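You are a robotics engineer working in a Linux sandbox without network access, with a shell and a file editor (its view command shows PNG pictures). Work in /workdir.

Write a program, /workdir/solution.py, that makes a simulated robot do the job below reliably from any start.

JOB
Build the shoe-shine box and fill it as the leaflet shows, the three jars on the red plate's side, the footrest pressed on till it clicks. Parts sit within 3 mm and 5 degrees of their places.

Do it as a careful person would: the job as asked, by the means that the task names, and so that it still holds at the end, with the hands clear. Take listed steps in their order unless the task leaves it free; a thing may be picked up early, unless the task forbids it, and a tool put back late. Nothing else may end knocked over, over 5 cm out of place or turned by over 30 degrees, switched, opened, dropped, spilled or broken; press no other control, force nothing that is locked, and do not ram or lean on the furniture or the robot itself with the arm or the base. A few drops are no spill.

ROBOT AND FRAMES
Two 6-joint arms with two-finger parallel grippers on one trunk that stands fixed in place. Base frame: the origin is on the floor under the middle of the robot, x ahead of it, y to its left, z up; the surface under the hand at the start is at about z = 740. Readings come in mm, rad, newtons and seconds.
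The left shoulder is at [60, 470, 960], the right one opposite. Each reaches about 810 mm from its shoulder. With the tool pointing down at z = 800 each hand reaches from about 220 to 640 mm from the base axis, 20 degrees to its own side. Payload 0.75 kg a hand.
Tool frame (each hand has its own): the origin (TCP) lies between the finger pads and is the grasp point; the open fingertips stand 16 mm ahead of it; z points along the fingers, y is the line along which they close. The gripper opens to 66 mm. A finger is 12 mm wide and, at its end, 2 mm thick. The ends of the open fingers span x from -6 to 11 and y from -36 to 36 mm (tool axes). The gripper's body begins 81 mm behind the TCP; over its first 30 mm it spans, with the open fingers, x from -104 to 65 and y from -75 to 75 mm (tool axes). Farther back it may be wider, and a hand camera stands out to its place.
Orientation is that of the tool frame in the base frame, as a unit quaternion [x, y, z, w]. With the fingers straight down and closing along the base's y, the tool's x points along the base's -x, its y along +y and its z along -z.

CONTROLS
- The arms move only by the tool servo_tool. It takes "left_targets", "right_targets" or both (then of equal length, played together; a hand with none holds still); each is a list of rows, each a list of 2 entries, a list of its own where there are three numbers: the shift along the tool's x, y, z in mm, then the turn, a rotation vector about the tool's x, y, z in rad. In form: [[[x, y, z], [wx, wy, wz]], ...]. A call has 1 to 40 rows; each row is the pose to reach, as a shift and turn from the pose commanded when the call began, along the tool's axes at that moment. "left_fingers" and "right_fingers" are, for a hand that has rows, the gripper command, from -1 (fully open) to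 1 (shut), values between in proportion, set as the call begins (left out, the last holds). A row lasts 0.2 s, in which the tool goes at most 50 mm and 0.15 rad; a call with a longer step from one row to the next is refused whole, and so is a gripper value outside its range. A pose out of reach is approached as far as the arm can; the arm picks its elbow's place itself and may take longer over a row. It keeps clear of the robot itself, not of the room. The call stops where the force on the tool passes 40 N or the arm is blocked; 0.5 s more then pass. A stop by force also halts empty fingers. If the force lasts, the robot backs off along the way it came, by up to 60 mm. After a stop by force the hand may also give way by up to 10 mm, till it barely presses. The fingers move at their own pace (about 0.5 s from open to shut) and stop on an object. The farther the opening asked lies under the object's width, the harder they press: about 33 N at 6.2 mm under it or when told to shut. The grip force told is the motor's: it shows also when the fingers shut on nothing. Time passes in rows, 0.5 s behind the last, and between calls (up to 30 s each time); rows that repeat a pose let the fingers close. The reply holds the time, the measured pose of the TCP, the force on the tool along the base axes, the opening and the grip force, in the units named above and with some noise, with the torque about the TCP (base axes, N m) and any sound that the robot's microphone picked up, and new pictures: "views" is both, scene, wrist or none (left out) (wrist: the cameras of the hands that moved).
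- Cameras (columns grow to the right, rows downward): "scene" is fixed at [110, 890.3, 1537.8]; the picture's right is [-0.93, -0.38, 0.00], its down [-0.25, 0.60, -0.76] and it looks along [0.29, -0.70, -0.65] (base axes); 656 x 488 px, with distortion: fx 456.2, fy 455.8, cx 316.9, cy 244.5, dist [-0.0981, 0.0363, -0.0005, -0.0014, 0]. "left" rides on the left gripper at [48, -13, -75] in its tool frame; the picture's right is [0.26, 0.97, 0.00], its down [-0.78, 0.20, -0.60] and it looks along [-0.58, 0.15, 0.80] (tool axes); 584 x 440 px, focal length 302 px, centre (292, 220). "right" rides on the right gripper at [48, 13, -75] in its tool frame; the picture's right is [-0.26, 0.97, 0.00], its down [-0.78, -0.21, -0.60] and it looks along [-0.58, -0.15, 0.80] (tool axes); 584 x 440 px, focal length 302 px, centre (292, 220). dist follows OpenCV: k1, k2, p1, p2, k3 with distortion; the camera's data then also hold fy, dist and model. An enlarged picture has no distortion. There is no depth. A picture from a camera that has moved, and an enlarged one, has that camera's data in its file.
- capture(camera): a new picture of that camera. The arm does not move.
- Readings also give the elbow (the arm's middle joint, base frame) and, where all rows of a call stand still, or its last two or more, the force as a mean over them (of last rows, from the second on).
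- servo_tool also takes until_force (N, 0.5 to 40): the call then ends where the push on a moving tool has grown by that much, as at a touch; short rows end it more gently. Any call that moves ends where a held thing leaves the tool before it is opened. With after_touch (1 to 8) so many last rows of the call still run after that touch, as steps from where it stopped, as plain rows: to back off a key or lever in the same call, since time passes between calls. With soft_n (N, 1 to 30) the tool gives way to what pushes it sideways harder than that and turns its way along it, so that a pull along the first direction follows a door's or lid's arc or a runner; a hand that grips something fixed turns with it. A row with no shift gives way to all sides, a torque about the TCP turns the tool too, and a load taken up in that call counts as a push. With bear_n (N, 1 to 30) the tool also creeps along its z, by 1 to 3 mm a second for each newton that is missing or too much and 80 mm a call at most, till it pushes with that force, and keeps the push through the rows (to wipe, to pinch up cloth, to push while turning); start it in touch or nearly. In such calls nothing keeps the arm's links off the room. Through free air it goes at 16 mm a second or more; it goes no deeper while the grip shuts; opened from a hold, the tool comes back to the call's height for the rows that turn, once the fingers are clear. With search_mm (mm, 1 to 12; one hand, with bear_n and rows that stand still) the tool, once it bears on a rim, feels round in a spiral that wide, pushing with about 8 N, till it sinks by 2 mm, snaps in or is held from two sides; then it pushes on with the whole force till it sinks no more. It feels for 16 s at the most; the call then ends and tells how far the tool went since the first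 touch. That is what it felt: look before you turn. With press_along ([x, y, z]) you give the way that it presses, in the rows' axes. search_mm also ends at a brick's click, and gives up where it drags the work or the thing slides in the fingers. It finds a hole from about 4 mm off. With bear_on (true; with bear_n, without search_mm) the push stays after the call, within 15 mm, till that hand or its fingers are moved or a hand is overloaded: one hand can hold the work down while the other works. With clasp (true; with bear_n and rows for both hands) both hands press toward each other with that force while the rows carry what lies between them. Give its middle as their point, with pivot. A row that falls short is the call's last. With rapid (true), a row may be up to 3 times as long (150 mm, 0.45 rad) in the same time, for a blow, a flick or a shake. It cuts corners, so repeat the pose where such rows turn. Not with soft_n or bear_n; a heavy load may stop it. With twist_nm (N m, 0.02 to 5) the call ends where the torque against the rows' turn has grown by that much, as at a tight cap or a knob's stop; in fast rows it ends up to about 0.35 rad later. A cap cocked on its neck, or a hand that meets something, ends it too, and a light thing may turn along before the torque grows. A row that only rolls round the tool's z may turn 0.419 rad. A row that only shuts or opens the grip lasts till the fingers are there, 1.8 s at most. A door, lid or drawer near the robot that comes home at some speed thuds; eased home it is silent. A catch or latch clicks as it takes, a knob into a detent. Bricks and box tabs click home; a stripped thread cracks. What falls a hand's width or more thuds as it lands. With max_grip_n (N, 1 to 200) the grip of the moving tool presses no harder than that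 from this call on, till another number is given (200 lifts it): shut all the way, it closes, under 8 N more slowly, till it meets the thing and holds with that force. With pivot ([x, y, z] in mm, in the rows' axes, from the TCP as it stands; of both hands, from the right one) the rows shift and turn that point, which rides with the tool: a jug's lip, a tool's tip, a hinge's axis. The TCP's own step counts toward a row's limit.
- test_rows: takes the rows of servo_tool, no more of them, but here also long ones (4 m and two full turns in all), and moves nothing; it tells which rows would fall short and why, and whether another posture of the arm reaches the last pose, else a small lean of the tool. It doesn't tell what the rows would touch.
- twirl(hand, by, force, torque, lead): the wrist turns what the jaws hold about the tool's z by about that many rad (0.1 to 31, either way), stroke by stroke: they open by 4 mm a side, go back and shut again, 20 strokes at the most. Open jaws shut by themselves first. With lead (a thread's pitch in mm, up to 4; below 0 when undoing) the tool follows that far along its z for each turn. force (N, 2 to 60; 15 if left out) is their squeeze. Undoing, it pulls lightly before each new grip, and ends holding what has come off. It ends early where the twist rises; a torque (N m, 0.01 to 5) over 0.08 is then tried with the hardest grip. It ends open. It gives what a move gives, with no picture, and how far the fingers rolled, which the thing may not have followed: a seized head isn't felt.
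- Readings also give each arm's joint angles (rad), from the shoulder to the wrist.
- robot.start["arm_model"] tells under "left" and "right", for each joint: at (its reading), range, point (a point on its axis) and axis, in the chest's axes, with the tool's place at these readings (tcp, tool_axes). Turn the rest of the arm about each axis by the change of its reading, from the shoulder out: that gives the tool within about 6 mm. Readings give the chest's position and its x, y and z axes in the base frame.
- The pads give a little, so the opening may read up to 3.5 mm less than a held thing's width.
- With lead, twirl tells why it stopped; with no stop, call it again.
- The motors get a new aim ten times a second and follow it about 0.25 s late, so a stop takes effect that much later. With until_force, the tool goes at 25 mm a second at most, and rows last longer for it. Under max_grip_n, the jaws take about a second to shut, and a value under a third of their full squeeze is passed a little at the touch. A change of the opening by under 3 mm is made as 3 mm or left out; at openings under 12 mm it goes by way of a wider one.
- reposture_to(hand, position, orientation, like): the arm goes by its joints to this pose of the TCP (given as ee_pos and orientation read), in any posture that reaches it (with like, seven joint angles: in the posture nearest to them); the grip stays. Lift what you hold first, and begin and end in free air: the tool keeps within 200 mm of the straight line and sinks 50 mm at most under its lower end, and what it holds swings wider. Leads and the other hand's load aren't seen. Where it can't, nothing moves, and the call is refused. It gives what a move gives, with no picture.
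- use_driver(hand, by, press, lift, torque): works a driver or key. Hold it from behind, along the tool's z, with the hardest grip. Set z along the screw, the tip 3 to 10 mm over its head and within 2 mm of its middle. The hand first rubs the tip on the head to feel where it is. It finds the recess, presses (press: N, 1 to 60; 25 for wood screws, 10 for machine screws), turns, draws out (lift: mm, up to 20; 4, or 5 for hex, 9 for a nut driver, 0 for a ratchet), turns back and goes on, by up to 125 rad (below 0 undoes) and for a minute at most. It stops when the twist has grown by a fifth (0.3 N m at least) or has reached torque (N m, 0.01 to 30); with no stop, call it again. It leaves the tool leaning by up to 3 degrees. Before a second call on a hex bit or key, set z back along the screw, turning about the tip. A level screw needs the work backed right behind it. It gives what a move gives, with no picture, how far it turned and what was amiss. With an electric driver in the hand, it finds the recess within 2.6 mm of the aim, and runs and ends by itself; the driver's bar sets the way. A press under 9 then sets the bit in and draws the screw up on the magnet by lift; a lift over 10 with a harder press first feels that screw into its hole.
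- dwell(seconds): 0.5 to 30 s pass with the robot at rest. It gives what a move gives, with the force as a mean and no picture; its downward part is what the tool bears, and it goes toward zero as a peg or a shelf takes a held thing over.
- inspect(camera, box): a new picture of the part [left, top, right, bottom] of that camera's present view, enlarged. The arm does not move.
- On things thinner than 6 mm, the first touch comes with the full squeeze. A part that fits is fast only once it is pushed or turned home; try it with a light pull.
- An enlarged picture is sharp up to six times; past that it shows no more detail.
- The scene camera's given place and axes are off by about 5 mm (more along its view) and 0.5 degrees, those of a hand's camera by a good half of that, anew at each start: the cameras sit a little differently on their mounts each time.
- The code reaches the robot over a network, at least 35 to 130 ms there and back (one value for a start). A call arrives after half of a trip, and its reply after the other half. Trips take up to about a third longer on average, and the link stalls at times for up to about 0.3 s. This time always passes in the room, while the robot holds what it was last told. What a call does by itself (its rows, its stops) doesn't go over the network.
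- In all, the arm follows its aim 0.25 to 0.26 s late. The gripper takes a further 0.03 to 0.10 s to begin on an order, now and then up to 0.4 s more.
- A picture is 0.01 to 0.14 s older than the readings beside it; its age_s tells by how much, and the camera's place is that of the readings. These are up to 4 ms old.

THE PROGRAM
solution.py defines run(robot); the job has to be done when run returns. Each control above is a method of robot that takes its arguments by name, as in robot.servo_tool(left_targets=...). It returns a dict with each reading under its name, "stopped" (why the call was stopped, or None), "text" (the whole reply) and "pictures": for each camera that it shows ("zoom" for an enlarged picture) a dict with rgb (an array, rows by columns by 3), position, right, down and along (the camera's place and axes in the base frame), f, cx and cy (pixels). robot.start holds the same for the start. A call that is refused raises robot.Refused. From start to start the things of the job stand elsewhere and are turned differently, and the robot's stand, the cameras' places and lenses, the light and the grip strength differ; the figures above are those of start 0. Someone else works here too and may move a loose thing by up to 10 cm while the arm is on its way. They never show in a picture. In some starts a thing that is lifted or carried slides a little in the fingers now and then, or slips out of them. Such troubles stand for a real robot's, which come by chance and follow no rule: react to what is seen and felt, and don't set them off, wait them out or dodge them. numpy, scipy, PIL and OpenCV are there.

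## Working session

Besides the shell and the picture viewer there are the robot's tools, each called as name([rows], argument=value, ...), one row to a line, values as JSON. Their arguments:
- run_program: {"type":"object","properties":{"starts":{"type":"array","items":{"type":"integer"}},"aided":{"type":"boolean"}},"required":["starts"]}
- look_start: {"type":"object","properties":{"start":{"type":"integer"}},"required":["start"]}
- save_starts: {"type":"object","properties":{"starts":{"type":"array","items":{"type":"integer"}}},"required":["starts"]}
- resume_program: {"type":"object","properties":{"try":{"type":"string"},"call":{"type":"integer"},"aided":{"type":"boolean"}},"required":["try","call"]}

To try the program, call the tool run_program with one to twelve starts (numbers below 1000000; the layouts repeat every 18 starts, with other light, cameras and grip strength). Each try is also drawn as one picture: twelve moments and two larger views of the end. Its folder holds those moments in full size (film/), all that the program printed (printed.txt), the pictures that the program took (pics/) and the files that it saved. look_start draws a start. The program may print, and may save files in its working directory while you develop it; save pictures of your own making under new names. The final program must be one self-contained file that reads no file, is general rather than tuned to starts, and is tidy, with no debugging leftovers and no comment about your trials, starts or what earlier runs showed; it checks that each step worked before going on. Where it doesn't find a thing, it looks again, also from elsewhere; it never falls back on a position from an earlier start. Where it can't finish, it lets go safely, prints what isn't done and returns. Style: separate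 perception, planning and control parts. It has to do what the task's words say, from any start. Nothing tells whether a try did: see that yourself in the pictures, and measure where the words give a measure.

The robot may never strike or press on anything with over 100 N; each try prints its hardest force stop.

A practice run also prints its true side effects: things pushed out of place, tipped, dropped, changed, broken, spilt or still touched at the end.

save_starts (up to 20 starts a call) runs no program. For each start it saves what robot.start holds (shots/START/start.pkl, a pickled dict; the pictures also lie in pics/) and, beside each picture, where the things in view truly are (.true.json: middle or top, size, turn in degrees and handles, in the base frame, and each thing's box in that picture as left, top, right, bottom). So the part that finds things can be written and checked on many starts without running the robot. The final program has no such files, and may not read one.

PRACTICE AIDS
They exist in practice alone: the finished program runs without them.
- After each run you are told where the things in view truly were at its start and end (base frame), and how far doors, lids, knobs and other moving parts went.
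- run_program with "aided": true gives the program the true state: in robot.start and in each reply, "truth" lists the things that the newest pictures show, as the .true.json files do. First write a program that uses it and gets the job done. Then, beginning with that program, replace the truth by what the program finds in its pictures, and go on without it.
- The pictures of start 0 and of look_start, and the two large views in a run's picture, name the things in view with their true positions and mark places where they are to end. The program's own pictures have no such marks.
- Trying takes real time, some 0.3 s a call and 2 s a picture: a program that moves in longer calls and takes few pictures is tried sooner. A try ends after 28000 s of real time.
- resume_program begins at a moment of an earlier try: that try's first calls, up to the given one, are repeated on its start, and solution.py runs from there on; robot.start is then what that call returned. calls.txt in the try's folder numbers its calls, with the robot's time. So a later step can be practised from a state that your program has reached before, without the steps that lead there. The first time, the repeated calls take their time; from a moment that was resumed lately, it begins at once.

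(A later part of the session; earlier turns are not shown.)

```bash
cd /workdir; cat src/f_*.py
```

```text
# ======================================================================================
# Perception: finding things
# ======================================================================================

TABLE_AREA = (vec(230, -640), vec(860, 700))
FALLEN_DOUBTS = (4.0, 3.0, 4.0, 5.0)


def resting(kind, turn, height):
    """The pose of a thing that is turned so and rests at that height, centred on the origin."""
    corners = np.vstack(kind.shape.corners) @ turn.T
    middle = turn @ kind.shape.middle
    return pose(turn, (-middle[0], -middle[1], height - corners[:, 2].min()))


def righted(body):
    """The pose of a round thing that was let go on its rim and has come to stand."""
    T = body.world()
    return upright(*(T[:3, 3] - UP * body.shape.high[0] * np.sin(tilt_of(T))), yaw_of(T))


def camera_doubt(belief, picture, T, reference=None):
    """The covariance with which the doubt of a picture's camera blurs the pose T in `reference`."""
    through = adjoint(inverse(T) @ picture.camera.world())
    return through @ belief.doubt(picture.camera, reference) @ through.T + 1e-9 * np.eye(6)


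class Chart:
    """How strongly a colour shows, taking many pictures together, in the space over the table."""

    CELL = 3.0

    def __init__(self, colour, pictures, known, area):
        self.pictures, self.low = pictures, area[0]
        self.size = tuple(((area[1] - area[0]) / self.CELL).astype(int))
        self.images = []
        for p in pictures:
            fresh = p.beside([body for body in known if body.kind.colour == colour])
            weight = p.unscreened * (0.3 + 0.7 * fresh)
            share = colour_share(colour, p.tint(p.smooth)) * (0.4 + 0.6 * fresh)
            self.images.append(np.uint8(255 * np.dstack([share * weight, weight, p.sight(known)])))

    def layer(self, z):
        sums = np.zeros((*self.size[::-1], 2), np.float32)
        plane = np.array([[self.CELL, 0, self.low[0]], [0, self.CELL, self.low[1]], [0, 0, z], [0, 0, 1]])
        for p, image in zip(self.pictures, self.images):
            H = np.c_[np.eye(3, 2) * p.focal, np.r_[p.centre, 1]] @ inverse(p.camera.world())[:3] @ plane
            depth = H[2, 0] * np.arange(self.size[0]) + H[2, 1] * np.arange(self.size[1])[:, None] + H[2, 2]
            seen = cv2.warpPerspective(image, H, self.size, flags=cv2.WARP_INVERSE_MAP) / np.float32(255)
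            weight = (depth > 30) * (depth < REMOTE * seen[..., 2] + 12) * (250 / np.maximum(depth, 200)) ** 3
            sums += np.float32(weight)[..., None] * seen[..., :2]
        return sums[..., 0] / (sums[..., 1] + 0.03)

    def _stencils(self, kind, rest):
        """For some heights, the chart's layer and a stencil: positive in the thing, negative round it."""
        half = int((kind.shape.radius + 14) / self.CELL)
        x, y = np.meshgrid(*[np.arange(-half, half + 1) * self.CELL] * 2)
        stencils = []
        for z in np.quantile(apply(rest, kind.shape.spots)[:, 2], (0.25, 0.6, 0.93)):
            points = apply(inverse(rest), np.c_[x.ravel(), y.ravel(), np.full(x.size, z)])
            distance = kind.shape.distance(points).reshape(x.shape)
            inside, outside = distance < 1, (distance > 4) & (distance < 14)
            stencils.append((self.layer(z), np.float32(inside / (inside.sum() + 1) - 0.7 * outside / outside.sum())))
        return half, stencils

    def peaks(self, kind, rest):
        """The poses, turned and shifted from `rest`, at which the colours suggest such a thing."""
        half, stencils = self._stencils(kind, rest)
        period = 2 * np.pi / (max(len(kind.same), len(kind.alike)) if abs(rest[2, 2]) > 0.9 else 1)
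        best, yaws = np.zeros((2, *self.size[::-1]), np.float32)
        for yaw in np.linspace(0, period, int(period * kind.shape.radius / 9) + 1, endpoint=False):
            turn = cv2.getRotationMatrix2D((half, half), -yaw / RAD, 1)
            score = sum(cv2.filter2D(layer, -1, cv2.warpAffine(s, turn, s.shape), borderType=cv2.BORDER_CONSTANT)
                        for layer, s in stencils) / len(stencils)
            yaws[score > best] = yaw
            best = np.maximum(best, score)
        rows, columns = np.nonzero((best == cv2.dilate(best, np.ones((9, 9), np.uint8))) & (best > 0.1))
        order = np.argsort(-best[rows, columns])[:60]
        return [upright(*(self.low + self.CELL * vec(c, r)), 0, yaws[r, c]) @ rest
                for r, c in zip(rows[order], columns[order])]

    def lumps(self, kind):
        """Poses of any tilt and height at which the colours suggest such a thing, the best first."""
        rng, shape = np.random.default_rng(0), kind.shape
        origin, cell = np.r_[self.low, TABLE_Z], vec(self.CELL, self.CELL, 5)
        volume = np.pad([self.layer(TABLE_Z + 5 * k) for k in range(1, 34)], ((1, 1), (0, 0), (0, 0))).T
        volume[..., 0] = -1
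        shell = rng.uniform(shape.low - 14, shape.high + 14, (1000, 3))
        shell = shell[np.abs(shape.distance(shell) - 9) < 5][:len(shape.spots)]

        def values(poses, points):
            cells = ((apply(poses, points - shape.middle) - origin) / cell + 0.5).astype(int)
            return volume.ravel("F")[np.ravel_multi_index(np.moveaxis(cells, -1, 0), volume.shape, "clip", "F")]

        strength = volume.clip(0, None).ravel() ** 4 + 1e-9
        seeds = np.unravel_index(rng.choice(volume.size, 200, p=strength / strength.sum()), volume.shape)
        poses = pose(np.eye(3), origin + cell * np.transpose(seeds))
        for size in np.r_[8, np.geomspace(2, 0.12, 22)]:
            steps = rng.normal(size=(16, 6)) * np.repeat((12 * min(size, 1), 0.4 * size), 3)
            tries = poses[:, None] @ np.array([np.eye(4), *map(twist, steps)])
            scores = values(tries, shape.spots).mean(2) - 0.7 * values(tries, shell).clip(0, None).mean(2)
            poses = tries[np.arange(len(poses)), scores.argmax(1)]
        best = []
        for T in poses[np.argsort(-scores.max(1))[:60]]:
            if all(overlap(Body(kind, T @ pose(p=-shape.middle)), Body(kind, other)) < 0.7 for other in best):
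                best.append(T @ pose(p=-shape.middle))
        return best


def in_sight(body, picture, blockers):
    """The pixels of those of a body's spots that the picture shows, and their share of all."""
    points = apply(body.world(), body.shape.spots)
    seen = picture.shows(points, blockers, body)
    return picture.project(points[seen])[0], seen.mean()


def best_pictures(body, pictures, blockers, count, least=0.0):
    """The pictures that show most of a body, and largest, and more than the share `least` of it."""
    shares = vec(*[in_sight(body, p, blockers)[1] for p in pictures])
    sizes = vec(*[p.focal / max(p.project(body.world()[:3, 3])[1], 150) for p in pictures])
    worth = shares ** 1.5 * sizes * (shares > least)
    return [pictures[k] for k in np.argsort(worth)[::-1][:count] if worth[k] > 0.1]


def colour_fill(body, picture, blockers):
    """The share of a body, as far as it is in sight, that shows its colour."""
    pixels, share = in_sight(body, picture, blockers)
    return float(colour_share(body.kind.colour, picture.tint(picture.sample(pixels[None]))).mean()) if share else 0.0


def overlap(a, b):
    """The share of the body a that lies inside the body b."""
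    return float((b.shape.distance(apply(inverse(b.world()) @ a.world(), a.shape.spots)) < 1).mean())


class Guess:
    """A thing that may be there, fitted to the pictures that show it best."""

    def __init__(self, belief, kind, T, doubt, pictures, blockers):
        self.body = body = Body(kind, T)
        self.pictures = best_pictures(body, pictures, blockers, 4)
        fit = fill = count = 0
        for picture in self.pictures:
            both = doubt + camera_doubt(belief, picture, body.T)
            match = Match(body, picture, both, blockers)
            fit += match.support * match.count - 0.5 * match.strain ** 2
            fill += match.count * colour_fill(Body(kind, match.T), picture, blockers)
            count += match.count
            if match.good:
                body.T = body.T @ twist(doubt @ np.linalg.solve(both, untwist(inverse(body.T) @ match.T)))
                gained = np.linalg.solve(np.eye(6) + match.information @ both, match.information)
                doubt = doubt - doubt @ gained @ doubt
        self.support, self.fill = fit / (count + 10), fill / (count + 1)
        self.score = self.support * (0.5 + 0.5 * self.fill)


class Scene:
    """The things on the table, as far as they are known."""

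    def __init__(self, belief):
        self.belief, self.floor = belief, Body(FLOOR)
        self.things, self.rack, self.footprints = [self.floor], [], np.zeros((0, 2))
        belief.add(self.floor, np.zeros(6))

    def all(self, kind):
        return [body for body in self.things if body.kind is kind]

    def missing(self, wanted):
        """How many of the wanted things (kind: number) are not known."""
        return {kind: number - len(self.all(kind)) for kind, number in wanted.items() if len(self.all(kind)) < number}

    def on_table(self, points):
        """Which points lie among the places where things have stood, and so over the table."""
        edges = ConvexHull(np.r_[self.footprints, apply(self.floor.T, FLOOR.shape.spots)[:, :2]]).equations
        return (points[..., :2] @ edges[:, :2].T + edges[:, 2]).max(-1) < 8

    def vacant(self, body):
        return all(max(overlap(body, other), overlap(other, body)) < 0.25 for other in self.things)

    def see(self, body, picture, slack=None, starts=(), least=0.0):
        """Fits a body to a picture and, if it fits well, takes that in. Gives the match, or None.

        `slack` is the covariance of a move that the body may have made unnoticed, from where it is
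        or from other `starts`. Such a move is believed only if clearly more edges fit after it.
        """
        doubt = self.belief.doubt(body, picture.camera)
        match = first = Match(body, picture, doubt, self.things)
        if slack is not None and first.count >= 20 and (first.support < 0.62 or first.strain > 3.5):
            def worth(m):
                return (m.support - body.kind.chance) * min(m.count, first.count) - 0.3 * m.strain ** 2

            best = worth(first)
            for k, start in enumerate([body.home(), *starts]):
                other = Match(body, picture, doubt + slack, self.things, start)
                gain = worth(other) - (4 + 0.06 * first.count) * (2 if k else 1)
                if other.good and other.count >= 20 and gain > best:
                    match, best = other, gain
        if match.count >= 40:
            body.misses = body.misses + 1 if match.support < body.kind.chance else 0
        if not match.good or match.support < least:
            return None
        if match is not first:
            body.put(match.start)
            self.belief.loosen(body, slack)
        measured = inverse(picture.camera.world()) @ match.T
        self.belief.update(body, picture.camera, measured, match.information, match.pull)
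        return match

    def settle(self, body, kept):
        """Keeps only a share of what is known of how a built-in body sits within its play."""
        body.T = body.seat @ twist(kept * untwist(inverse(body.seat) @ body.T))
        self.belief.fade(body, kept, np.zeros(6))
        self.belief.loosen(body, (1 - kept ** 2) * body.play)

    def stand(self, body):
        """Takes in that a round thing has come to stand upright on the box's floor."""
        body.put(righted(body))
        body.T = upright(*body.T[:2, 3], 0, yaw_of(body.T))
        self.belief.fade(body, vec(1, 1, 0, 0, 0, 1), spread(0.5, 0.5, 0.15, 0.1, 0.1, 0))

    def check_turn(self, body, picture):
        """Turns a body to the likeliest of its look-alike turns; tells whether it stayed as it was."""
        turns = body.kind.turns
        if len(turns) == 1:
            return True
        doubt = self.belief.doubt(body, picture.camera) + leeway(*[0.3] * 6)
        evidence = body.turn_evidence + vec(*[
            Match(body, picture, doubt, self.things, body.world() @ turn).detail_evidence() for turn in turns])
        best = evidence.argmax()
        body.turn_evidence = evidence[[np.abs(turns - T).sum((1, 2)).argmin() for T in turns[best] @ turns]]
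        self.belief.turn(body, turns[best])
        return best == 0

    def forget(self, body):
        self.things.remove(body)
        self.belief.remove(body)

    def take(self, guess, doubts):
        """Adds a guessed thing to the scene."""
        body = guess.body
        if body.kind in REVERSIBLE and body.T[2, 2] < 0:
            body.T = upturned(body.kind, body.T)
        self.things.append(body)
        self.footprints = np.r_[self.footprints, apply(body.T, body.shape.spots)[:, :2]]
        self.belief.begin(body, level_doubt(body.T, *doubts))
        for picture in guess.pictures:
            self.see(body, picture)
        body.turn_evidence = 6 * (body.T @ body.kind.turns)[:, 2, 2]
        for picture in guess.pictures[::-1]:
            self.check_turn(body, picture)
        return body

    def locate_floor(self, pictures, also=()):
        """Begins anew with the floor where the pictures show it best, turned about as it was."""
        floor, slack = self.floor, leeway(12, 12, 0.1, 0.1, 0.1, 4)
        others = [body for body in self.things if floor not in body.chain()]
        peaks = Chart(FLOOR.colour, pictures, others, TABLE_AREA).peaks(FLOOR, upright(0, 0, TABLE_Z + 20))[:4]
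        places = [min(T @ pose(rot_z(HALVES)), key=lambda turned: norm(turned - floor.T)) for T in peaks]

        def worth(T):
            matches = [Match(floor, p, slack + camera_doubt(self.belief, p, T), self.things, T)
                       for p in best_pictures(Body(FLOOR, T), pictures, others, 3)]
            return sum(m.support * m.count for m in matches) / (sum(m.count for m in matches) + 100)

        floor.T = max([*also, *places], key=worth, default=floor.T)
        self.belief.begin(floor, slack)

    def choose(self, kind, count, places, pictures, doubts, least=0.3):
        """Adds the `count` things of a kind that fit the pictures best, starting from `places`."""
        guesses = [Guess(self.belief, kind, T, level_doubt(T, *doubts), pictures, self.things)
                   for place in places for T in place @ pose(rot_z(kind.alike))]
        chosen = []
        for guess in sorted(guesses, key=lambda g: -g.score):
            if len(chosen) < count and guess.score > least and self.vacant(guess.body):
                chosen.append(self.take(guess, doubts))
        return chosen

    def _vacant_places(self, kind, places, count):
        return list(itertools.islice((T for T in places if self.vacant(Body(kind, T))), count))

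    def find_standing(self, kind, count, pictures, least):
        """Looks for things that are laid out for the job, wherever the colours suggest one."""
        if kind in BOARDS:
            count -= len(self.find_in_rack(kind, count, pictures))
        if not count:
            return
        chart, places = Chart(kind.colour, pictures, self.things, TABLE_AREA), []
        for turn in [np.eye(3), rot_y(np.pi / 2)][:1 + (kind is POST)]:
            rest = resting(kind, turn, TABLE_Z + RACK_BASE * (kind in BOARDS))
            places += self._vacant_places(kind, chart.peaks(kind, rest), count + 3)
        if kind is POST:
            places += [T @ pose(rot_z(angle * RAD)) for T in places if tilt_of(T) < 0.1 for angle in (30, 60)]
        slack = 25.0 if kind is LEAFLET else 4 + kind.shape.radius / 25
        doubts = slack, 2.0 if kind is POST else 0.7, 0.1, slack / kind.shape.radius / RAD
        self.choose(kind, count, places, pictures, doubts, least)

    def find_in_rack(self, kind, count, pictures):
        """Looks for boards in the rack's other slots, beside those that are known."""
        boards = [body.world() for body in self.things if body.kind in BOARDS]
        places = []
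        for T in [board @ shift(y=slot * RACK_PITCH) for board in boards for slot in (-2, -1, 1, 2)]:
            if all(norm(T[:3, 3] - other[:3, 3]) > RACK_PITCH / 2 for other in places + boards):
                places.append(T)
        return self.choose(kind, count, places, pictures, (2.0, 0.5, 0.5, 0.7))

    def find_kit(self, pictures):
        """Looks for all the things as they are laid out, the clearest first."""
        for least in (0.42, 0.3):
            for kind, number in self.missing(KIT).items():
                self.find_standing(kind, number, pictures, least)
        self.rack = [Body(RACK, body.T) for body in self.things if body.kind in BOARDS]

    def find_strays(self, pictures, area, least, hints):
        """Looks for the missing things, which may lie any way up or at the poses `hints(kind)`."""
        for kind, count in self.missing(NEEDED).items():
            chart = Chart(kind.colour, pictures, self.things, area)
            places = self._vacant_places(kind, chart.lumps(kind), count + 2)
            for roll, height in itertools.product((0, *kind.falls), (0, 20)):
                rest = resting(kind, rot_x(roll * RAD), TABLE_Z + height)
                places += self._vacant_places(kind, chart.peaks(kind, rest), count)
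            if kind is POST:
                places += [T @ pose(rot_z(angle * RAD)) for T in places for angle in (30, 60)]
            if kind not in REVERSIBLE:
                places += [upturned(kind, T) for T in places]
            if kind in BOARDS:
                places += self._vacant_places(kind, [slot.T for slot in self.rack], 7)
            self.choose(kind, count, places + hints(kind), pictures, FALLEN_DOUBTS, least)

    def absent(self, body, pictures):
        """Whether some pictures together should show a body well, but fit it hardly better than by chance."""
        matches = [Match(body, p, self.belief.doubt(body, p.camera), self.things) for p in pictures]
        count, fitting = sum(m.count for m in matches), sum(m.support * m.count for m in matches)
        return count > (90 if body.parent else 50) and fitting < (body.kind.chance + 0.06) * count

    def review(self, pictures):
        """Takes in where some pictures show the things, and forgets those that they should show and do not."""
        floor = self.floor
        others = [body for body in self.things if floor not in body.chain()]
        matches = [Match(floor, p, self.belief.doubt(floor, p.camera), self.things)
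                   for p in best_pictures(floor, pictures, others, 3, 0.4)]
        if floor.misses or any(match.support < 0.45 for match in matches):
            self.locate_floor(pictures, [floor.T])
        for picture in pictures:
            self.see(floor, picture)
        floor.misses = 0
        for body in [body for body in self.things if body.kind in NEEDED and body.parent in (None, floor)]:
            telling = best_pictures(body, pictures, self.things, 4, 0.3 if body.parent else 0.6)
            seen = [self.see(body, picture, body.slack()) for picture in telling]
            if len(telling) > 1 and not any(seen) and self.absent(body, telling):
                self.forget(body)
```

```bash
cd /workdir; cat src/e_*.py
```

```text
# ======================================================================================
# Perception: pictures, colours and edges
# ======================================================================================

REMOTE = 1000.0


def ramp(x, zero, one):
    return np.clip((x - zero) / (one - zero), 0, 1)


def colour_share(colour, tint, shaded=False):
    """How well tints (log RGB, less the table's) go with a named colour, from 0 to 1."""
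    red, yellow, light = tint[..., 0] - tint[..., 1], tint[..., 1] - tint[..., 2], tint.max(-1)
    if colour == "tan":
        return ramp(yellow, 0.08, 0.16) * ramp(red, 0.0, 0.06) * ramp(yellow - 1.2 * red, -0.04, 0.04)
    if colour == "walnut":
        return (ramp(red, 0.04, 0.12) * ramp(red, 0.48, 0.40) * ramp(yellow, -0.08, 0.0)
                * ramp(yellow - 1.2 * red, 0.04, -0.04))
    if colour == "brown":
        return ramp(red, 0.35, 0.43) * ramp(red, 0.8, 0.68) * ramp(yellow, 0.06, 0.16)
    if colour == "red":
        return ramp(red, 0.5, 0.75) * ramp(yellow, 0.4, 0.25)
    if colour == "green":
        return ramp(red, -0.08, -0.2) * ramp(yellow, -0.12, -0.02)
    if colour == "blue":
        return ramp(red, -0.15, -0.3) * ramp(yellow, -0.2, -0.35)
    if colour == "black":
        return ramp(light, -0.35, -0.7) * ramp(np.abs(red), 0.28, 0.18) * ramp(yellow - red / 3, 0.14, 0.04)
    return ramp(np.hypot(red, yellow), 0.2, 0.12) * ramp(light, *((-1.0, -0.4) if shaded else (-0.15, 0.35)))


def table_tint(pictures):
    """The log RGB of the commonest light grey in these pictures."""
    tints = np.vstack([np.log(p.smooth[::4, ::4].reshape(-1, 3) + 8) for p in pictures])
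    tints = tints[tints[:, 1] > np.log(70)]
    hues, centre = np.diff(tints, axis=1), vec(0.12, -0.04)
    for radius in (0.16, 0.1, 0.07, 0.05, 0.05):
        near = norm(hues - centre, 1) < radius
        if near.any():
            centre = np.median(hues[near], axis=0)
    return np.median(tints[norm(hues - centre, 1).argsort()[:len(hues) // 6]], axis=0).astype(np.float32)


class Camera(Frame):
    def __init__(self, T, parent):
        super().__init__(T, parent)
        self.grey = np.log(np.float32([118, 133, 128]))


class View:
    """A camera with its lens, and the robot's own parts that may screen things from it."""

    def __init__(self, camera, screens, focal=FOCAL, centre=PICTURE_SIZE / 2, size=PICTURE_SIZE):
        self.camera, self.screens = camera, screens
        self.focal, self.centre, self.size = focal, centre - 0.5, size

    def project(self, points):
        """Pixels and depths of points in the base frame."""
        local = apply(inverse(self.camera.world()), points)
        depth = np.maximum(local[..., 2], 1e-3)
        return local[..., :2] / depth[..., None] * self.focal + self.centre, depth

    def holds(self, pixels, border=4):
        return ((pixels > border) & (pixels < self.size - 1 - border)).all(-1)

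    def touches(self, body):
        """Whether some of a body may lie in the view."""
        middle = apply(inverse(self.camera.world()) @ body.world(), body.shape.middle)
        slopes = np.r_[-self.centre, self.size - self.centre] / self.focal
        beyond = (np.tile(middle[:2], 2) - slopes * middle[2]) * (-1, -1, 1, 1) / np.hypot(1, slopes)
        return beyond.max() < body.shape.radius

    def frame(self, points):
        """The part of the view to enlarge for some points, or None if the whole does as well."""
        pixels, depth = self.project(points)
        pixels = pixels[self.holds(pixels) & (depth > 15)]
        if not len(pixels):
            return None
        share = max(0.25, ((np.ptp(pixels, axis=0) + 50 * self.focal / depth.mean()) / self.size).max())
        half = share * self.size / 2
        middle = np.clip((pixels.min(0) + pixels.max(0)) / 2, half, self.size - half)
        return np.r_[middle - half, middle + half].round().astype(int).tolist() if share < 0.75 else None

    def shows(self, points, blockers, but=None):
        """Which of the points are in sight."""
        pixels, depth = self.project(points)
        seen = self.holds(pixels) & (depth > 15)
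        seen[seen] = ~hidden(points[seen], self.camera.world()[:3, 3],
                             [b for b in blockers + self.screens if b is not but])
        return seen


class Picture(View):
    def __init__(self, data, camera, screens):
        self.smooth = cv2.GaussianBlur(np.asarray(data["rgb"], np.float32), (0, 0), 0.7)
        self.grain = 0.3 + 2.0 * float(np.median(np.abs(np.diff(self.smooth[::3], axis=1))))
        super().__init__(camera, screens, data["f"], vec(data["cx"], data["cy"]), vec(*self.smooth.shape[1::-1]))
        self.relight(camera.grey)

    def keep(self, belief):
        """Cuts the picture loose from the moving camera, so that it can be used later on."""
        still = Camera(np.eye(4), self.camera)
        belief.add(still, np.zeros(6))
        belief.attach(still, None)
        self.camera = still
        self.screens = [Body(b.kind, inverse(still.world()) @ b.world(), still) for b in self.screens]
        return self

    def sight(self, bodies):
        """For each pixel, the depth of the nearest of some bodies as a share of REMOTE, or 1."""
        pixels = np.stack(np.meshgrid(*(np.arange(1.5, n, 4) for n in self.size)), -1)
        rays = np.dstack([(pixels - self.centre) / self.focal, np.ones(pixels.shape[:2])])
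        T = self.camera.world()
        points, shares = apply(T, REMOTE * rays.reshape(-1, 3)), np.ones(rays.size // 3, np.float32)
        for body, back, near in rays_near(points, T[:3, 3], bodies):
            free = body.shape.free_share(apply(back, points[near]), apply(back, T[:3, 3]))
            shares[near] = np.minimum(shares[near], free)
        shares = cv2.erode(shares.reshape(rays.shape[:2]).clip(0, 1), np.ones((3, 3), np.uint8))
        return cv2.resize(shares, self.smooth.shape[1::-1], interpolation=cv2.INTER_NEAREST)

    def beside(self, bodies):
        """Which pixels show none of the bodies."""
        return self.sight(bodies) >= 1

    def unscreened(self):
        return self.beside(self.screens)

    def sample(self, pixels):
        pixels = pixels.astype(np.float32)
        return cv2.remap(self.smooth, pixels[..., 0], pixels[..., 1], cv2.INTER_CUBIC,
                         borderMode=cv2.BORDER_REPLICATE).clip(0, None)

    def relight(self, grey):
        """Takes the table's usual tint in this camera, and allows for this picture's exposure."""
        tints = np.log(self.smooth[::4, ::4].reshape(-1, 3) + 8) - grey
        table = tints[(norm(np.diff(tints), 1) < 0.06) & (np.abs(tints[:, 1]) < 0.45), 1]
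        self.grey = grey + np.float32(np.median(table) if len(table) > 0.1 * len(tints) else 0)

    def tint(self, rgb):
        return np.log(rgb + 8) - self.grey


def rays_near(points, eye, bodies):
    """For each body that some of the rays from the eye to the points pass: it, its inverse pose, those rays."""
    rays = points - eye
    for body in bodies:
        T = body.world()
        middle = apply(T, body.shape.middle) - eye
        along = np.clip(rays @ middle / (rays * rays).sum(1), 0, 1)
        near = np.flatnonzero(norm(along[:, None] * rays - middle, 1) < body.shape.radius)
        if len(near):
            yield body, inverse(T), near


def hidden(points, eye, blockers):
    """Which points have one of the blockers between them and the eye."""
    result = np.zeros(len(points), bool)
    for body, back, near in rays_near(points, eye, blockers):
        near = near[~result[near]]
        result[near] = body.shape.crossing(apply(back, points[near]), apply(back, eye)) > 1.5
    return result


class Edges:
    """Samples along the edges of a body that a picture should show, and how they would shift
    in it with a move of the body's `carrier`."""

    def __init__(self, picture, body, blockers, carrier):
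        self.picture, self.kind = picture, body.kind
        T, camera = body.world(), picture.camera.world()
        eye = apply(inverse(T), camera[:3, 3])
        points, tangents, outward, edge, rounded = body.shape.contour(eye)
        pixels, depth = picture.project(apply(T, points))
        along = (picture.project(apply(T, points + 0.1 * tangents))[0] - pixels) * 10
        length = norm(along, 1)
        length *= picture.holds(pixels) & (depth > 15) & (length > 0.25 * picture.focal / depth)
        density = 1.2 / np.sqrt(np.bincount(edge, length)[edge] + 10)
        k = np.flatnonzero(np.diff(np.floor(np.cumsum(length * density) + 0.5), prepend=0))
        k = k[body.shape.crossing(points[k] + 0.05 * outward[k], eye) < 0.3]
        if rounded.any():
            beyond = body.shape.crossing(points[k] + 0.3 * outward[k], 2 * points[k] - eye)
            k = k[(beyond < 0.3) | ~rounded[k]]
        k = k[picture.shows(apply(T, points[k]), blockers, body)]

        self.points, self.pixels, self.edge, self.scale = points[k], pixels[k], edge[k], picture.focal / depth[k]
        self.along = unit(along[k])
        across = self.along[:, ::-1] * (-1, 1)
        ray = (self.pixels - picture.centre) / picture.focal
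        slope = np.c_[across, -(across * ray).sum(1)] * self.scale[:, None] @ camera[:3, :3].T @ T[:3, :3]
        sign = np.where((slope * outward[k]).sum(1, keepdims=True) < 0, -1, 1)
        self.across = sign * across
        self.J = sign * np.c_[slope, np.cross(self.points, slope)] @ adjoint(inverse(T) @ carrier.world())
        self.bias = 0.2 ** 2 + ((body.kind.roughness + 0.13 * (carrier is not body)) * self.scale) ** 2

    def __len__(self):
        return len(self.edge)

    def promise(self):
        """The information about the body's pose that these edges would give."""
        weight = 1 / (np.bincount(self.edge)[self.edge] * self.bias + 0.5 ** 2)
        return self.J.T @ (self.J * weight[:, None])

    def crowded(self):
        """Which samples have another edge so close beside them that the two blur into one."""
        apart = self.pixels[:, None] - self.pixels
        return ((np.abs((apart * self.across).sum(2)) < 2.5) & (np.abs((apart * self.along).sum(2)) < 10)
                & (np.abs(self.across @ self.across.T) > 0.95) & (self.edge[:, None] != self.edge)).any(1)

    def steps(self, reach, shifts=0.0):
        """Offsets across each sample, every half pixel, and how clear a step of colour lies there."""
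        pad = 6
        offsets = np.arange(-2 * reach - pad - 1, 2 * reach + pad + 2) / 2
        line = self.pixels[:, None] + np.add.outer(shifts, offsets)[..., None] * self.across[:, None]
        rgb = sum(self.picture.sample(line + t * self.along[:, None]) for t in (-1.5, 0, 1.5)) / 3
        slope = norm(rgb[:, 2:] - rgb[:, :-2], 2)
        before, peak, after = (slope[:, pad + k:slope.shape[1] - pad + k] for k in (-1, 0, 1))
        rise = peak - 0.6 * np.minimum(slope[:, :-2 * pad], slope[:, 2 * pad:])
        inside = rgb[:, pad - 3:-pad - 5]
        faint = self.picture.grain + 0.012 * inside.mean(2)
        clear = ramp(rise / faint, 0.7, 2.5) * (0.7 + 0.3 * ramp(rise / faint, 2.5, 10))
        clear *= (peak > before) & (peak >= after)
        coloured = (self.points[:, 2:] > self.kind.band[0]) & (self.points[:, 2:] < self.kind.band[1])
        share = colour_share(self.kind.colour, self.picture.tint(inside), shaded=True)
        clear *= 0.3 + 0.7 * np.sqrt(np.where(coloured, share, 0.55))
        summit = 0.25 * (before - after) / np.minimum(before - 2 * peak + after, -1e-6)
        return offsets[pad + 1:-pad - 1] + summit, clear

    def nearest(self, reach, shifts):
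        """The offset of the likeliest step near each shifted sample, and its weight."""
        offsets, clear = self.steps(reach, shifts)
        best = (clear * np.exp(-0.5 * (offsets / (0.5 * reach)) ** 2)).argmax(1)
        rows = np.arange(len(self))
        return offsets[rows, best].clip(-reach, reach), clear[rows, best]


def consensus(J, clear, reach, rng):
    """The unit-normal errors x at which most samples, shifted by J x pixels, meet a step."""
    x = rng.normal(size=(1500, J.shape[1])) * 1.2
    x[0] = 0
    rows = np.arange(len(J)) * (clear.shape[1] + 2)
    worth = min(1.0, 60 / len(J))
    shape = np.linalg.inv(np.linalg.cholesky(J.T @ J / len(J) + np.eye(J.shape[1]) * reach ** 2 / 200))
    for width in np.geomspace(max(reach / 7, 1.0), 0.7, 5):
        radius = int(4 * width)
        padded = np.pad(clear, ((0, 0), (radius, radius)))
        score = np.max([padded[:, k:k + clear.shape[1]] * np.exp(-0.5 * ((k - radius) / (2 * width)) ** 2)
                        for k in range(2 * radius + 1)], axis=0)
        score = np.pad(score, ((0, 0), (1, 1))).ravel().astype(np.float32)
        columns = (2 * (x @ J.T + reach) + 1.5).clip(0, clear.shape[1] + 1).astype(int)
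        order = np.argsort(0.5 * (x * x).sum(1) - worth * score[rows + columns].sum(1))
        best = x[order[:40]]
        x = np.repeat(best, 20, axis=0) + rng.normal(size=(800, J.shape[1])) @ shape * (0.5 * width)
        x[:40] = best
    return best[0]


class Match:
    """The pose at which the edges of a body, and of what rides on it, fit a picture best."""

    def __init__(self, body, picture, doubt, things, start=None):
        self.body, self.picture, self.things = body, picture, things
        self.start = self.T = body.world() if start is None else start
        self.information, self.pull = np.zeros((6, 6)), np.zeros(6)
        self.support, self.count, self.strain = 0.0, 0, 0.0
        values, vectors = np.linalg.eigh(doubt)
        self.root = vectors * np.sqrt(values.clip(1e-12, None))
        self.x, self.edges, self.traced = np.zeros(6), [], None
        for reach in self._search():
            self._refine(reach)

    @property
    def good(self):
        """Whether more of the edges fit than would by chance."""
        return self.count >= 12 and self.strain < 6 and self.support > self.body.kind.chance + self.count ** -0.5

    def detail_evidence(self):
        """How much the picture speaks for the details that tell the body from its look-alike turns."""
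        if not self.support:
            return 0.0
        telling = self.body.kind.common.query(self._gather(lambda edges: edges.points))[0] > 0.01
        return (self.fits[telling] - 0.35).sum()

    def _trace(self):
        """Finds the edges anew if the body has moved much; gives how far it has moved since."""
        if self.traced is not None:
            moved = untwist(inverse(self.traced) @ self.T)
            if norm(moved[:3]) + norm(moved[3:]) * self.body.shape.radius < 1.5:
                return moved
        kept, self.traced = self.body.T, self.T
        self.body.put(self.T)
        members = [self.body] + [b for b in self.things if b.parent is self.body]
        found = [Edges(self.picture, b, self.things, self.body) for b in members if self.picture.touches(b)]
        self.body.T = kept
        self.edges = [edges for edges in found if len(edges)]
        self.count = sum(map(len, self.edges))
        return np.zeros(6)

    def _gather(self, what):
        return np.concatenate([what(edges) for edges in self.edges])

    def _move(self, x):
        self.x, self.strain = x, float(norm(x))
        self.T = self.start @ twist(self.root @ x)

    def _search(self):
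        self._trace()
        if self.count < 6:
            return ()
        J = self._gather(lambda edges: edges.J) @ self.root
        reach = int(min(3 * np.percentile(norm(J, 1), 90) + 2, 70))
        if reach <= 3:
            return 3, 2
        some = slice(None, None, 1 + self.count // 220)
        clear = self._gather(lambda edges: edges.steps(reach)[1])
        self._move(consensus(J[some], clear[some], reach, np.random.default_rng(0)))
        return (5, 3, 2) if reach > 12 else (3, 2)

    def _refine(self, reach):
        moved = self._trace()
        if not self.count:
            self.support = 0.0
            return
        J, scale = self._gather(lambda edges: edges.J), self._gather(lambda edges: edges.scale)
        reach = int(reach * max(1, np.median(scale) / 3))
        offsets, clear = self._gather(lambda edges: np.c_[edges.nearest(reach, edges.J @ moved)]).T
        noise = self._gather(lambda edges: 0.35 + 0.6 * edges.crowded)
        labels = np.concatenate([edges.edge + 10000 * n for n, edges in enumerate(self.edges)])
        member = (labels == np.unique(labels)[:, None]).astype(float)
        bias = member @ self._gather(lambda edges: edges.bias) / member.sum(1)
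        A, step = np.c_[J, offsets], np.zeros(6)
        for width in np.geomspace(reach, 1.0, 4):
            misfit = (offsets - J @ self.root @ step) / np.maximum(width, 2 * np.sqrt(bias @ member))
            weight = clear / (1 + misfit ** 2) ** 2 / noise ** 2
            sums = (member * weight) @ A
            normal = A.T @ (A * weight[:, None]) - sums.T @ (sums / (member @ weight + 1 / bias)[:, None])
            step = np.linalg.solve(self.root.T @ normal[:6, :6] @ self.root + np.eye(6),
                                   self.root.T @ normal[:6, 6] - self.x)
        self.fits = clear * np.exp(-0.5 * misfit ** 2)
        self.support = float(self.fits.mean())
        self.information = normal[:6, :6]
        self.pull = normal[:6, 6] - self.information @ self.root @ step
        self._move(self.x + step)
```

```bash
cd /workdir; cat src/k_*.py
```

```text
# ======================================================================================
# Control: going and looking
# ======================================================================================

SURVEY = {
    "left": ((400, 100, 1020, -25, -10), (400, 130, 950, -40, 15), (300, 100, 1020, -25, -10), (400, 100, 960, 0, -25),
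             (500, 220, 1020, -75, -10), (350, 340, 1020, -25, -25), (400, 520, 1020, -25, -25),
             (400, 520, 960, 0, -25), (550, 400, 960, 75, -25), (400, 340, 1020, 0, -25), (330, 200, 980, 5, 30)),
    "right": ((350, -80, 1020, 0, -10), (400, -60, 950, 40, 15), (300, -80, 1020, 25, -10), (500, -130, 980, 75, 5),
              (350, -260, 1020, 25, -10), (300, -260, 1020, -10, -10), (450, -320, 1020, 0, -25),
              (550, -320, 1020, 75, -10), (600, -440, 960, 75, -10), (570, -500, 960, 40, -5),
              (350, -440, 960, 25, -25)),
}


def survey_postures(side):
    return np.array([joints_for(side, pose(tool_turn(heading * RAD, lean * RAD), place))
                     for *place, heading, lean in SURVEY[side]])


class Scout:
    """Moves the arms about the scene and keeps the scene up to date with their cameras."""

    def __init__(self, robot):
        self.rig = Rig(robot)
        self.belief, self.arms = self.rig.belief, self.rig.arms
        self.scene = Scene(self.belief)
        self.planner = Planner(self.rig, self.scene)

    def try_go(self, arm, posture):
        for margin in (14.0, 7.0):
            path = self.planner.route(arm, posture, margin)
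            if path is not None:
                return arm.follow(path)
        return False

    def go(self, arm, T, alone=True):
        """Takes the tool to a pose, moving the other arm out of the way if need be."""
        other, posture = self.rig.other(arm), arm.tool.readings_for(T)
        ways = np.linspace(arm.q, posture, 12)
        if alone and other.held is None and Space(other.bodies, ()).arm(arm, ways).min() < 20:
            self.park(other)
        if not (self.try_go(arm, posture) or self.try_go(arm, posture)):
            raise Setback(f"the {arm.side} arm finds no way")

    def park(self, arm):
        posture = joints_for(arm.side, pose(FINGERS_DOWN, (330, -HANDED[arm.side] * 450, 1030)))
        if norm(arm.q - posture) > 0.1:
            self.try_go(arm, posture)

    def look(self, arm, bodies, focus=None):
        """Takes a picture, enlarged round the points `focus` if given, and fits the bodies to it.

        Gives the picture and those of the bodies that it showed.
        """
        picture = self.rig.picture(arm, None if focus is None else View(arm.camera, []).frame(focus))
        seen = [body for body in bodies if self.scene.see(body, picture, body.slack())]
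        if self.scene.floor.misses > 2:
            raise Lost(self.scene.floor)
        return picture, seen

    def shoot(self, arm, postures):
        """Pictures, one after another, from those of some postures that the arm gets to."""
        if len(postures):
            self.park(self.rig.other(arm))
        for posture in postures:
            if self.try_go(arm, posture):
                arm.grip(FULL_GAP)
                yield self.rig.picture(arm)

    def fit_floor(self, arm, shots, anew):
        """Takes in the floor as it shows in some shots; gives the share of its edges that fit."""
        floor, fitting, expected = self.scene.floor, 0, 0
        for n, (q, picture) in enumerate(shots):
            arm.tool.note(q, self.belief)
            if anew and n == 0:
                self.scene.locate_floor([picture])
            match = self.scene.see(floor, picture, least=0.5)
            fitting += match.support * match.count if match else 0
            expected += match.count if match else len(Edges(picture, floor, self.scene.things, floor))
        return fitting / (expected + 40)

    def calibrate(self, arm, shots, floor_known):
        """Learns an arm's errors from the floor in its shots, each a posture and a picture.

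        One false match would mislead all later ones, so it begins with different shots till they agree.
        """
        now, before, best = arm.q, self.belief.save(), (0.25, self.belief.save())
        for anew, first in itertools.product((False, True)[not floor_known:], range(min(len(shots), 4))):
            self.belief.restore(before)
            agreement = self.fit_floor(arm, shots[first:] + shots[:first], anew)
            say('calibrate', arm.side, anew, first, '%.2f' % agreement)
            if agreement > best[0] + 0.1 * (anew and floor_known):
                best = agreement, self.belief.save()
            if agreement > 0.6:
                break
        self.belief.restore(best[1])
        for q, picture in shots:
            arm.tool.note(q, self.belief)
            self.scene.see(self.scene.floor, picture, least=0.55)
            picture.keep(self.belief)
        arm.tool.note(now, self.belief)

    def survey_shots(self, arm):
        return [(arm.q, picture) for picture in self.shoot(arm, survey_postures(arm.side))]

    def survey(self):
        """Finds the arms' errors and all the things on the table."""
        pictures = []
        for arm in self.arms:
            shots = self.survey_shots(arm)
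            arm.camera.grey = table_tint([picture for _, picture in shots])
            for _, picture in shots:
                picture.relight(arm.camera.grey)
            for (_, picture), finger in itertools.product(shots[:2], arm.fingers.values()):
                self.scene.see(finger, picture, least=0.45)
            self.calibrate(arm, shots, floor_known=bool(pictures))
            pictures += [picture for _, picture in shots]
        self.scene.find_kit(pictures)
        self.scene.floor.misses = 0
        for picture in pictures:
            self.belief.remove(picture.camera)
        return pictures

    def collect(self, postures):
        """Pictures to keep, from the postures `postures(arm)` of each free arm."""
        return [picture.keep(self.belief) for arm in self.arms if arm.held is None
                for picture in self.shoot(arm, postures(arm))]

    def search(self, place, hints, thorough=False):
        """Checks the things round a place and looks for the missing ones: there, then all over the table."""
        scene, pictures = self.scene, self.collect(lambda arm: self.planner.overviews(arm, place))
        scene.review(pictures)
        dump((self, pictures), 'search%d.pkl' % REC.n)
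        if not thorough:
            scene.find_strays(pictures, (place[:2] - 170, place[:2] + 170), 0.4, hints)
        if thorough or scene.missing(NEEDED):
            more = self.collect(lambda arm: survey_postures(arm.side) + self.planner.rng.normal(size=6) * 0.05)
            scene.review(more)
            pictures += more
            dump((self, pictures), 'search%d.pkl' % REC.n)
            scene.find_strays(pictures, TABLE_AREA, 0.28, hints)
        say('searched', {k.name: n for k, n in scene.missing(NEEDED).items()}, [(b.kind.name, untwist(b.world())) for b in scene.things[-1:]])
        for picture in pictures:
            self.belief.remove(picture.camera)

    def find_plate(self):
        """Looks at the floor's near side, and turns its frame so that the red plate is at -y."""
        floor = self.scene.floor
        if floor.world()[0, 1] < 0:
            self.belief.turn(floor, pose(rot_z(np.pi)))
        side = np.array([(x, -98, z) for x in np.linspace(-35, 35, 15) for z in (-5, -8, -11)])
        for arm, back in itertools.product(self.arms, (60, 30)):
            spot = apply(floor.world(), (0, -98, 0)) + (-back, -40 * HANDED[arm.side], 150)
            try:
                self.go(arm, pose(tool_turn(20 * RAD * HANDED[arm.side], 15 * RAD), spot))
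            except Setback:
                continue
            if not self.look(arm, [floor])[1]:
                continue
            points = apply(floor.world(), side)
            picture, _ = self.look(arm, [], points)
            points = points[picture.shows(points, self.scene.things, floor)]
            if len(points) > 10:
                tints = picture.tint(picture.sample(picture.project(points[None])[0]))
                red, tan = (colour_share(colour, tints).mean() for colour in ("red", "tan"))
                if abs(red - tan) > 0.3:
                    self.belief.turn(floor, pose(rot_z(np.pi * (tan > red))))
                    return
        raise Lost(floor)


class Watch:
    """The free hand's camera, kept on a thing that the other hand brings to its `mates`."""

    def __init__(self, scout, holder, mates, points, last):
        self.scout, self.holder, self.body, self.points = scout, holder, holder.held, points
        lookout = Lookout(scout.planner, holder, mates, points, last)
        self.arm, self.subjects, self.postures = lookout.arm, lookout.subjects, iter(lookout)
        self.arm.grip(FULL_GAP)

    def _shows_it(self):
        focus = np.r_[self.points, apply(self.body.world(), self.body.shape.spots)]
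        return self.body in self.scout.look(self.arm, self.subjects, focus)[1]

    def look_anew(self, times=1):
        """Looks from further viewpoints, until so many have shown the thing."""
        for posture in itertools.islice(self.postures, times + 3):
            times -= self.scout.try_go(self.arm, posture) and self._shows_it()
            if not times:
                return True
        return self.body in self.scout.look(self.holder, self.subjects)[1]

    def look(self):
        """Looks again after a move that may have knocked the thing; tells whether it was seen."""
        if self.holder.held is self.body:
            self.scout.belief.loosen(self.body, swivel(self.body))
        elif not self.body.kind.round:
            self.scout.belief.loosen(self.body, wobble(self.body, 1.0))
        return self._shows_it() or self.look_anew()


# ======================================================================================
# Control: taking, carrying and leaving things
# ======================================================================================

class Mover(Scout):
    def reaches(self, arm, T):
        posture = arm.tool.readings_for(T)
        return joint_room(posture) > 0 and Space(self.planner.standing()).arm(arm, posture[None])[0] > 8

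    def sight_on(self, arm, body, grasp):
        """Brings the hand before a thing, looking at it on the way."""
        for back in (2.2 * BACK_OFF, BACK_OFF):
            stop = body.world() @ grasp.T @ shift(z=-back)
            if back > BACK_OFF and not self.reaches(arm, stop):
                continue
            self.go(arm, stop)
            picture, seen = self.look(arm, [body])
            if not seen and (back == BACK_OFF or in_sight(body, picture, self.scene.things)[1] > 0.3):
                raise Lost(body)
            if seen and norm((inverse(stop) @ body.world() @ grasp.T)[:2, 3]) > 12:
                raise Setback(f"the {body.kind.name} has moved")
            if seen and not self.scene.check_turn(body, picture):
                raise Setback(f"the {body.kind.name} is turned otherwise")

    def close_in(self, arm, body, grasp):
        """Brings the open fingers round a thing: aims them just before it, then goes in straight."""
        backs = np.linspace(BACK_OFF, 0, 16)
        way, wide = body.world() @ grasp.T @ shift(z=-backs), min(FULL_GAP, grasp.opening + 10)
        roomy = Space([b for b in self.scene.things if b is not body]).hand(way[::3], wide).min() > 7
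        before = backs[max(0, np.argmin(Space([body], ()).hand(way, 0) > 5) - 1)]
        arm.grip(wide if roomy else grasp.opening)
        self.sight_on(arm, body, grasp)
        unhindered = arm.reach(body.world() @ grasp.T @ shift(z=-before), 1.5)
        unhindered = unhindered and arm.glide(body.world() @ grasp.T, step=4)
        if unhindered:
            self.look(arm, [body])
        goal = body.world() @ grasp.T
        if not (unhindered and arm.reach(goal, 1.5, 2) and arm.reach(goal, 3.0) and arm.off(goal) < 6):
            self.withdraw(arm, arm.gap)
            raise Setback(f"the hand does not get round the {body.kind.name}")

    def take(self, arm, body, grasp):
        """Takes hold of a thing, which may be in the other hand."""
        self.close_in(arm, body, grasp)
        opening = arm.gap
        arm.grip(0)
        if not max(2, 0.75 * grasp.width - 3) < arm.gap < grasp.width + 3.5:
            self.withdraw(arm, opening)
            raise Lost(body)
        self.belief.attach(body, arm.tool)
        self.belief.loosen(body, leeway(0.7, 1.5, 0.7, 1.5, 1.5, 2.5, at=grasp.T))
        arm.held = body
        if body.kind.round:
            self.belief.turn(body, pose(rot_z(np.arctan2(-body.T[1, 0], body.T[1, 1]))))

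    def check_hold(self, arm):
        """Looks how the thing sits in the hand, where it may have slid down or swung round."""
        body, tool = arm.held, arm.tool.T
        picture, _ = self.look(arm, [self.scene.floor])
        down, pad = -unit(tool[2, :3] * (1, 0, 1)), shift(2.5, 0, 11)
        starts = [tool @ pad @ pose(rot_y(angle * RAD), slide * down) @ inverse(pad) @ body.T
                  for slide, angle in itertools.product((0, 11, 22), (0, -15, 15, -35, 35)) if slide or angle]
        if not self.scene.see(body, picture, body.slack(), starts):
            self.belief.loosen(body, swivel(body, 2))
        elif not self.scene.check_turn(body, picture):
            raise Setback(f"the {body.kind.name} is turned otherwise")

    def pick(self, arm, body, grasp):
        self.park(self.rig.other(arm))
        self.take(arm, body, grasp)
        arm.glide(shift(z=40) @ arm.tool.T, free=False)
        self.check_hold(arm)

    def withdraw(self, arm, opening):
        arm.grip(opening)
        arm.glide(arm.tool.T @ shift(z=-BACK_OFF), free=False)

    def let_go(self, arm, support, pressing=True):
        """Leaves the held thing on its support (None: the table) and draws the hand back."""
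        if pressing:
            arm.ease()
        body, arm.held = arm.held, None
        self.belief.attach(body, support)
        if body.kind.round and support is not None:
            self.scene.stand(body)
        else:
            body.put(righted(body) if body.kind.round and tilt_of(body.world()) < 0.3 else body.world())
            self.belief.loosen(body, leeway(0.7, 0.7, 0.5, 1, 1, 1))
        self.withdraw(arm, arm.gap + 14)

    def lift_clear(self, arm):
        """Raises a low hand straight up, as far as there is room above it."""
        apart = [b for b in self.planner.standing() if Space([b], ()).arm(arm, arm.q[None])[0] > 3]
        poses = shift(z=np.arange(5, 60, 5)) @ arm.tool.T
        free = np.logical_and.accumulate(Space(apart, ()).arm(arm, arm.tool.readings_for(poses)) > 2)
        if arm.tool.T[2, 3] < TABLE_Z + 230 and free.any():
            arm.glide(poses[free][-1], free=False)

    def require_room(self, arm, place, rise):
        """Makes sure that the hand, as it holds its thing now, can leave it at a pose in the floor's frame."""
        places = self.scene.floor.world() @ place[None]
        if stop_costs(arm, places, [arm.grasp], rise, Space(self.planner.standing()), AT_LAST).min() == np.inf:
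            raise Setback(f"the {arm.held.kind.name} has slid in the fingers")

    def bring(self, arm, place, rise, height, mates, points):
        """Carries the held thing to some height over a pose in the floor's frame; gives a watch on it."""
        body, floor = arm.held, self.scene.floor
        self.go(arm, self.tool_over(arm, place, height))
        self.check_hold(arm)
        self.require_room(arm, place, rise)
        watch = Watch(self, arm, mates, apply(floor.world(), points), self.tool_over(arm, place, 0))
        if not watch.look_anew():
            raise Setback(f"the {body.kind.name} cannot be made out in the hand")
        return watch

    def touch_down(self, arm, T, depths):
        """Lowers the tool to ever greater depths under a pose, until it stays behind."""
        for depth in depths:
            if not arm.glide(shift(z=-depth) @ T, step=3, free=False) or arm.tool.T[2, 3] > T[2, 3] - depth + 2:
                break

    def tool_over(self, arm, place, height):
        """The tool's pose that holds its thing so high over a pose in the floor's frame."""
        return shift(z=height) @ self.scene.floor.world() @ place @ inverse(arm.held.T)

    def lower_over(self, arm, place, rise):
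        """Brings the held thing down to just over a pose in the floor's frame; gives a watch on it."""
        watch = self.bring(arm, place, rise, rise + 12, [self.scene.floor], apply(place, [arm.held.shape.middle]))
        watch.look_anew()
        arm.glide(self.tool_over(arm, place, rise + 6), self.tool_over(arm, place, 7), step=5, free=False)
        watch.look()
        if (arm.tool.T - self.tool_over(arm, place, 0))[2, 3] > 16:
            raise Setback(f"the {arm.held.kind.name} does not go down")
        return watch

    def set_down(self, arm, place, rise):
        """Leaves the held thing at about a pose, given in the base frame."""
        place = inverse(self.scene.floor.world()) @ place
        self.lower_over(arm, place, rise)
        arm.glide(self.tool_over(arm, place, 4), step=3, free=False)
        self.touch_down(arm, self.tool_over(arm, place, 0), (2, 5, 8, 11))
        self.let_go(arm, None)

    def stand_in(self, arm, place, rise):
        """Aims a round thing at its place from a hair above it, or above what holds it up, and lets it go.

        Gives a watch on it.
        """
        watch, height, heights = self.lower_over(arm, place, rise), 1.5, []
        for k in range(12):
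            arm.glide(self.tool_over(arm, place, height), step=3)
            off = apply(inverse(self.scene.floor.world()), arm.held.world()[:3, 3]) - place[:3, 3]
            if norm(off[:2]) < 0.55 + 0.06 * k and off[2] < height + 1.3:
                break
            heights.append(off[2])
            if k > 1 and min(heights[-3:]) > height + 1.3:
                height = min(heights[-3:]) + 1.2
        say('stand', k, off, 'tilt %.1f' % (tilt_of(arm.held.world()) / RAD))
        self.let_go(arm, self.scene.floor, pressing=False)
        return watch

    def put_away(self, arm):
        """Sets the held thing down at a free spot or, failing that, on whatever lies below it."""
        try:
            stage = Transfer(self.planner, arm.held, None).best_stage(arm)[1]
            if stage is None:
                raise Setback(f"there is no place for the {arm.held.kind.name}")
            self.set_down(arm, stage, STAGE_RISE)
        except Lost:
            raise
        except Setback:
            lowest = apply(arm.held.world(), np.vstack(arm.held.shape.corners))[:, 2].min()
            self.touch_down(arm, arm.tool.T, np.arange(6, lowest - TABLE_Z + 25, 6))
            self.let_go(arm, None)

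    def hand_over(self, giver, grasp, meeting):
        body = giver.held
        self.go(giver, meeting)
        self.check_hold(giver)
        self.take(self.rig.other(giver), body, grasp)
        giver.held = None
        self.withdraw(giver, giver.gap + 14)
        self.check_hold(self.rig.other(giver))

    def move_aside(self, body, places):
        """Takes a thing and sets it down at one of some places, the first ones being better."""
        cost, arm, grasp, place = side_move(self.planner, body, places)
        if cost == np.inf:
            raise Setback(f"the {body.kind.name} cannot be moved aside")
        self.pick(arm, body, grasp)
        self.set_down(arm, place, 20)

    def shove(self, body, arm, first, last):
        """Moves a thing along with the shut fingertips, which go from one pose to another."""
        before = body.world()
        arm.grip(FULL_GAP / 2)
        self.go(arm, shift(z=40) @ first)
        self.look(arm, [body])
        offset = (last - first)[:3, 3]
        first = pose(p=apply(body.world() @ inverse(before), first[:3, 3]) - first[:3, 3]) @ first
        on_top = Space([body], ()).hand(first[None], 0)[0] < 1.5
        arm.grip(0)
        arm.reach(shift(z=8) @ first, 1.5)
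        if on_top:
            self.touch_down(arm, first, (0, 3, 6, 9))
            first = pose(first[:3, :3], arm.tool.T[:3, 3] - 4 * UP)
        arm.glide(first, pose(p=offset) @ first, step=4, free=False)
        say('shove', on_top, offset, (arm.tool.T - first)[:3, 3], arm.force)
        arm.glide(pose(p=40 * UP - 4 * unit(offset) * (not on_top)) @ arm.tool.T, free=False)
        arm.grip(FULL_GAP)
        body.put(pose(p=offset) @ body.world())

    def click_home(self, body, spot):
        """Bears on a spot of a thing with the shut fingertips, ever harder, until a click is heard."""
        floor = self.scene.floor
        arm, T = self.planner.presser(apply(body.world(), spot))
        T = inverse(floor.world()) @ T
        arm.grip(FULL_GAP)
        self.go(arm, shift(z=45) @ floor.world() @ T)
        if body not in self.look(arm, [floor, body])[1]:
            raise Lost(body)
        arm.grip(0)
        T = pose(floor.world()[:3, :3] @ T[:3, :3], apply(body.world(), spot)) @ pose(p=-FINGER_TIP)
        arm.reach(shift(z=6) @ T, 1.0)
        self.touch_down(arm, T, (0, 3, 6))
        for force in (8, 13, 18, 23, 28, 32, 36):
            astray = norm((arm.tool.T - T)[:2, 3]) > 10
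            if self.rig.clicked or astray or not arm.push(apply(T, FINGER_TIP), -force * UP):
                break
            say('push', force, arm.force, (arm.tool.T - T)[:3, 3], arm.side, arm.q)
        arm.glide(shift(z=45) @ T, free=False)
        arm.grip(FULL_GAP)
        if not self.rig.clicked:
            raise Setback(f"the {body.kind.name} does not click")

    def hook_in(self, arm):
        """Puts the shut fingertips into a near hole of the floor; gives the tool's pose there."""
        floor, hook = self.scene.floor, self.planner.hook(arm)
        arm.grip(FULL_GAP / 2)
        self.go(arm, shift(z=40) @ floor.world() @ hook, alone=False)
        if not self.look(arm, [floor])[1]:
            raise Lost(floor)
        arm.grip(0)
        for _ in range(5):
            arm.reach(shift(z=11) @ floor.world() @ hook, 1.5)
            arm.glide(floor.world() @ hook, step=3, free=False)
            if (arm.tool.T - floor.world() @ hook)[2, 3] < 3:
                return floor.world() @ hook
        raise Setback("the fingertips do not go into the floor's hole")

    def drag_floor(self, offset):
        """Draws the bare floor along with the shut fingertips in its two near holes."""
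        floor, length, way = self.scene.floor, norm(offset), unit(offset)
        hooks = {arm: self.hook_in(arm) for arm in self.arms}
        for _ in range(int(length / 3) + 10):
            gone = min((arm.tool.T - hooks[arm])[:2, 3] @ way for arm in self.arms)
            if gone > length + 1:
                break
            for arm in self.arms:
                arm.strive(shift(*way * min(gone + 6, length + 5)) @ hooks[arm])
        say('drag', [(arm.tool.T - hooks[arm])[:3, 3] for arm in self.arms], [a.force for a in self.arms])
        for arm in self.arms:
            arm.relax()
        self.belief.loosen(floor, leeway(3, 3, 0.1, 0.05, 0.05, 1.5))
        drawn = np.mean([(arm.tool.T - hooks[arm])[:2, 3] for arm in self.arms], axis=0) - 2 * way
        floor.put(shift(*drawn) @ floor.T)
        for arm in self.arms:
            arm.glide(shift(z=70) @ arm.tool.T, free=False)
            arm.grip(FULL_GAP)
        if not all([self.look(arm, [floor])[1] for arm in self.arms]):
            raise Lost(floor)
```

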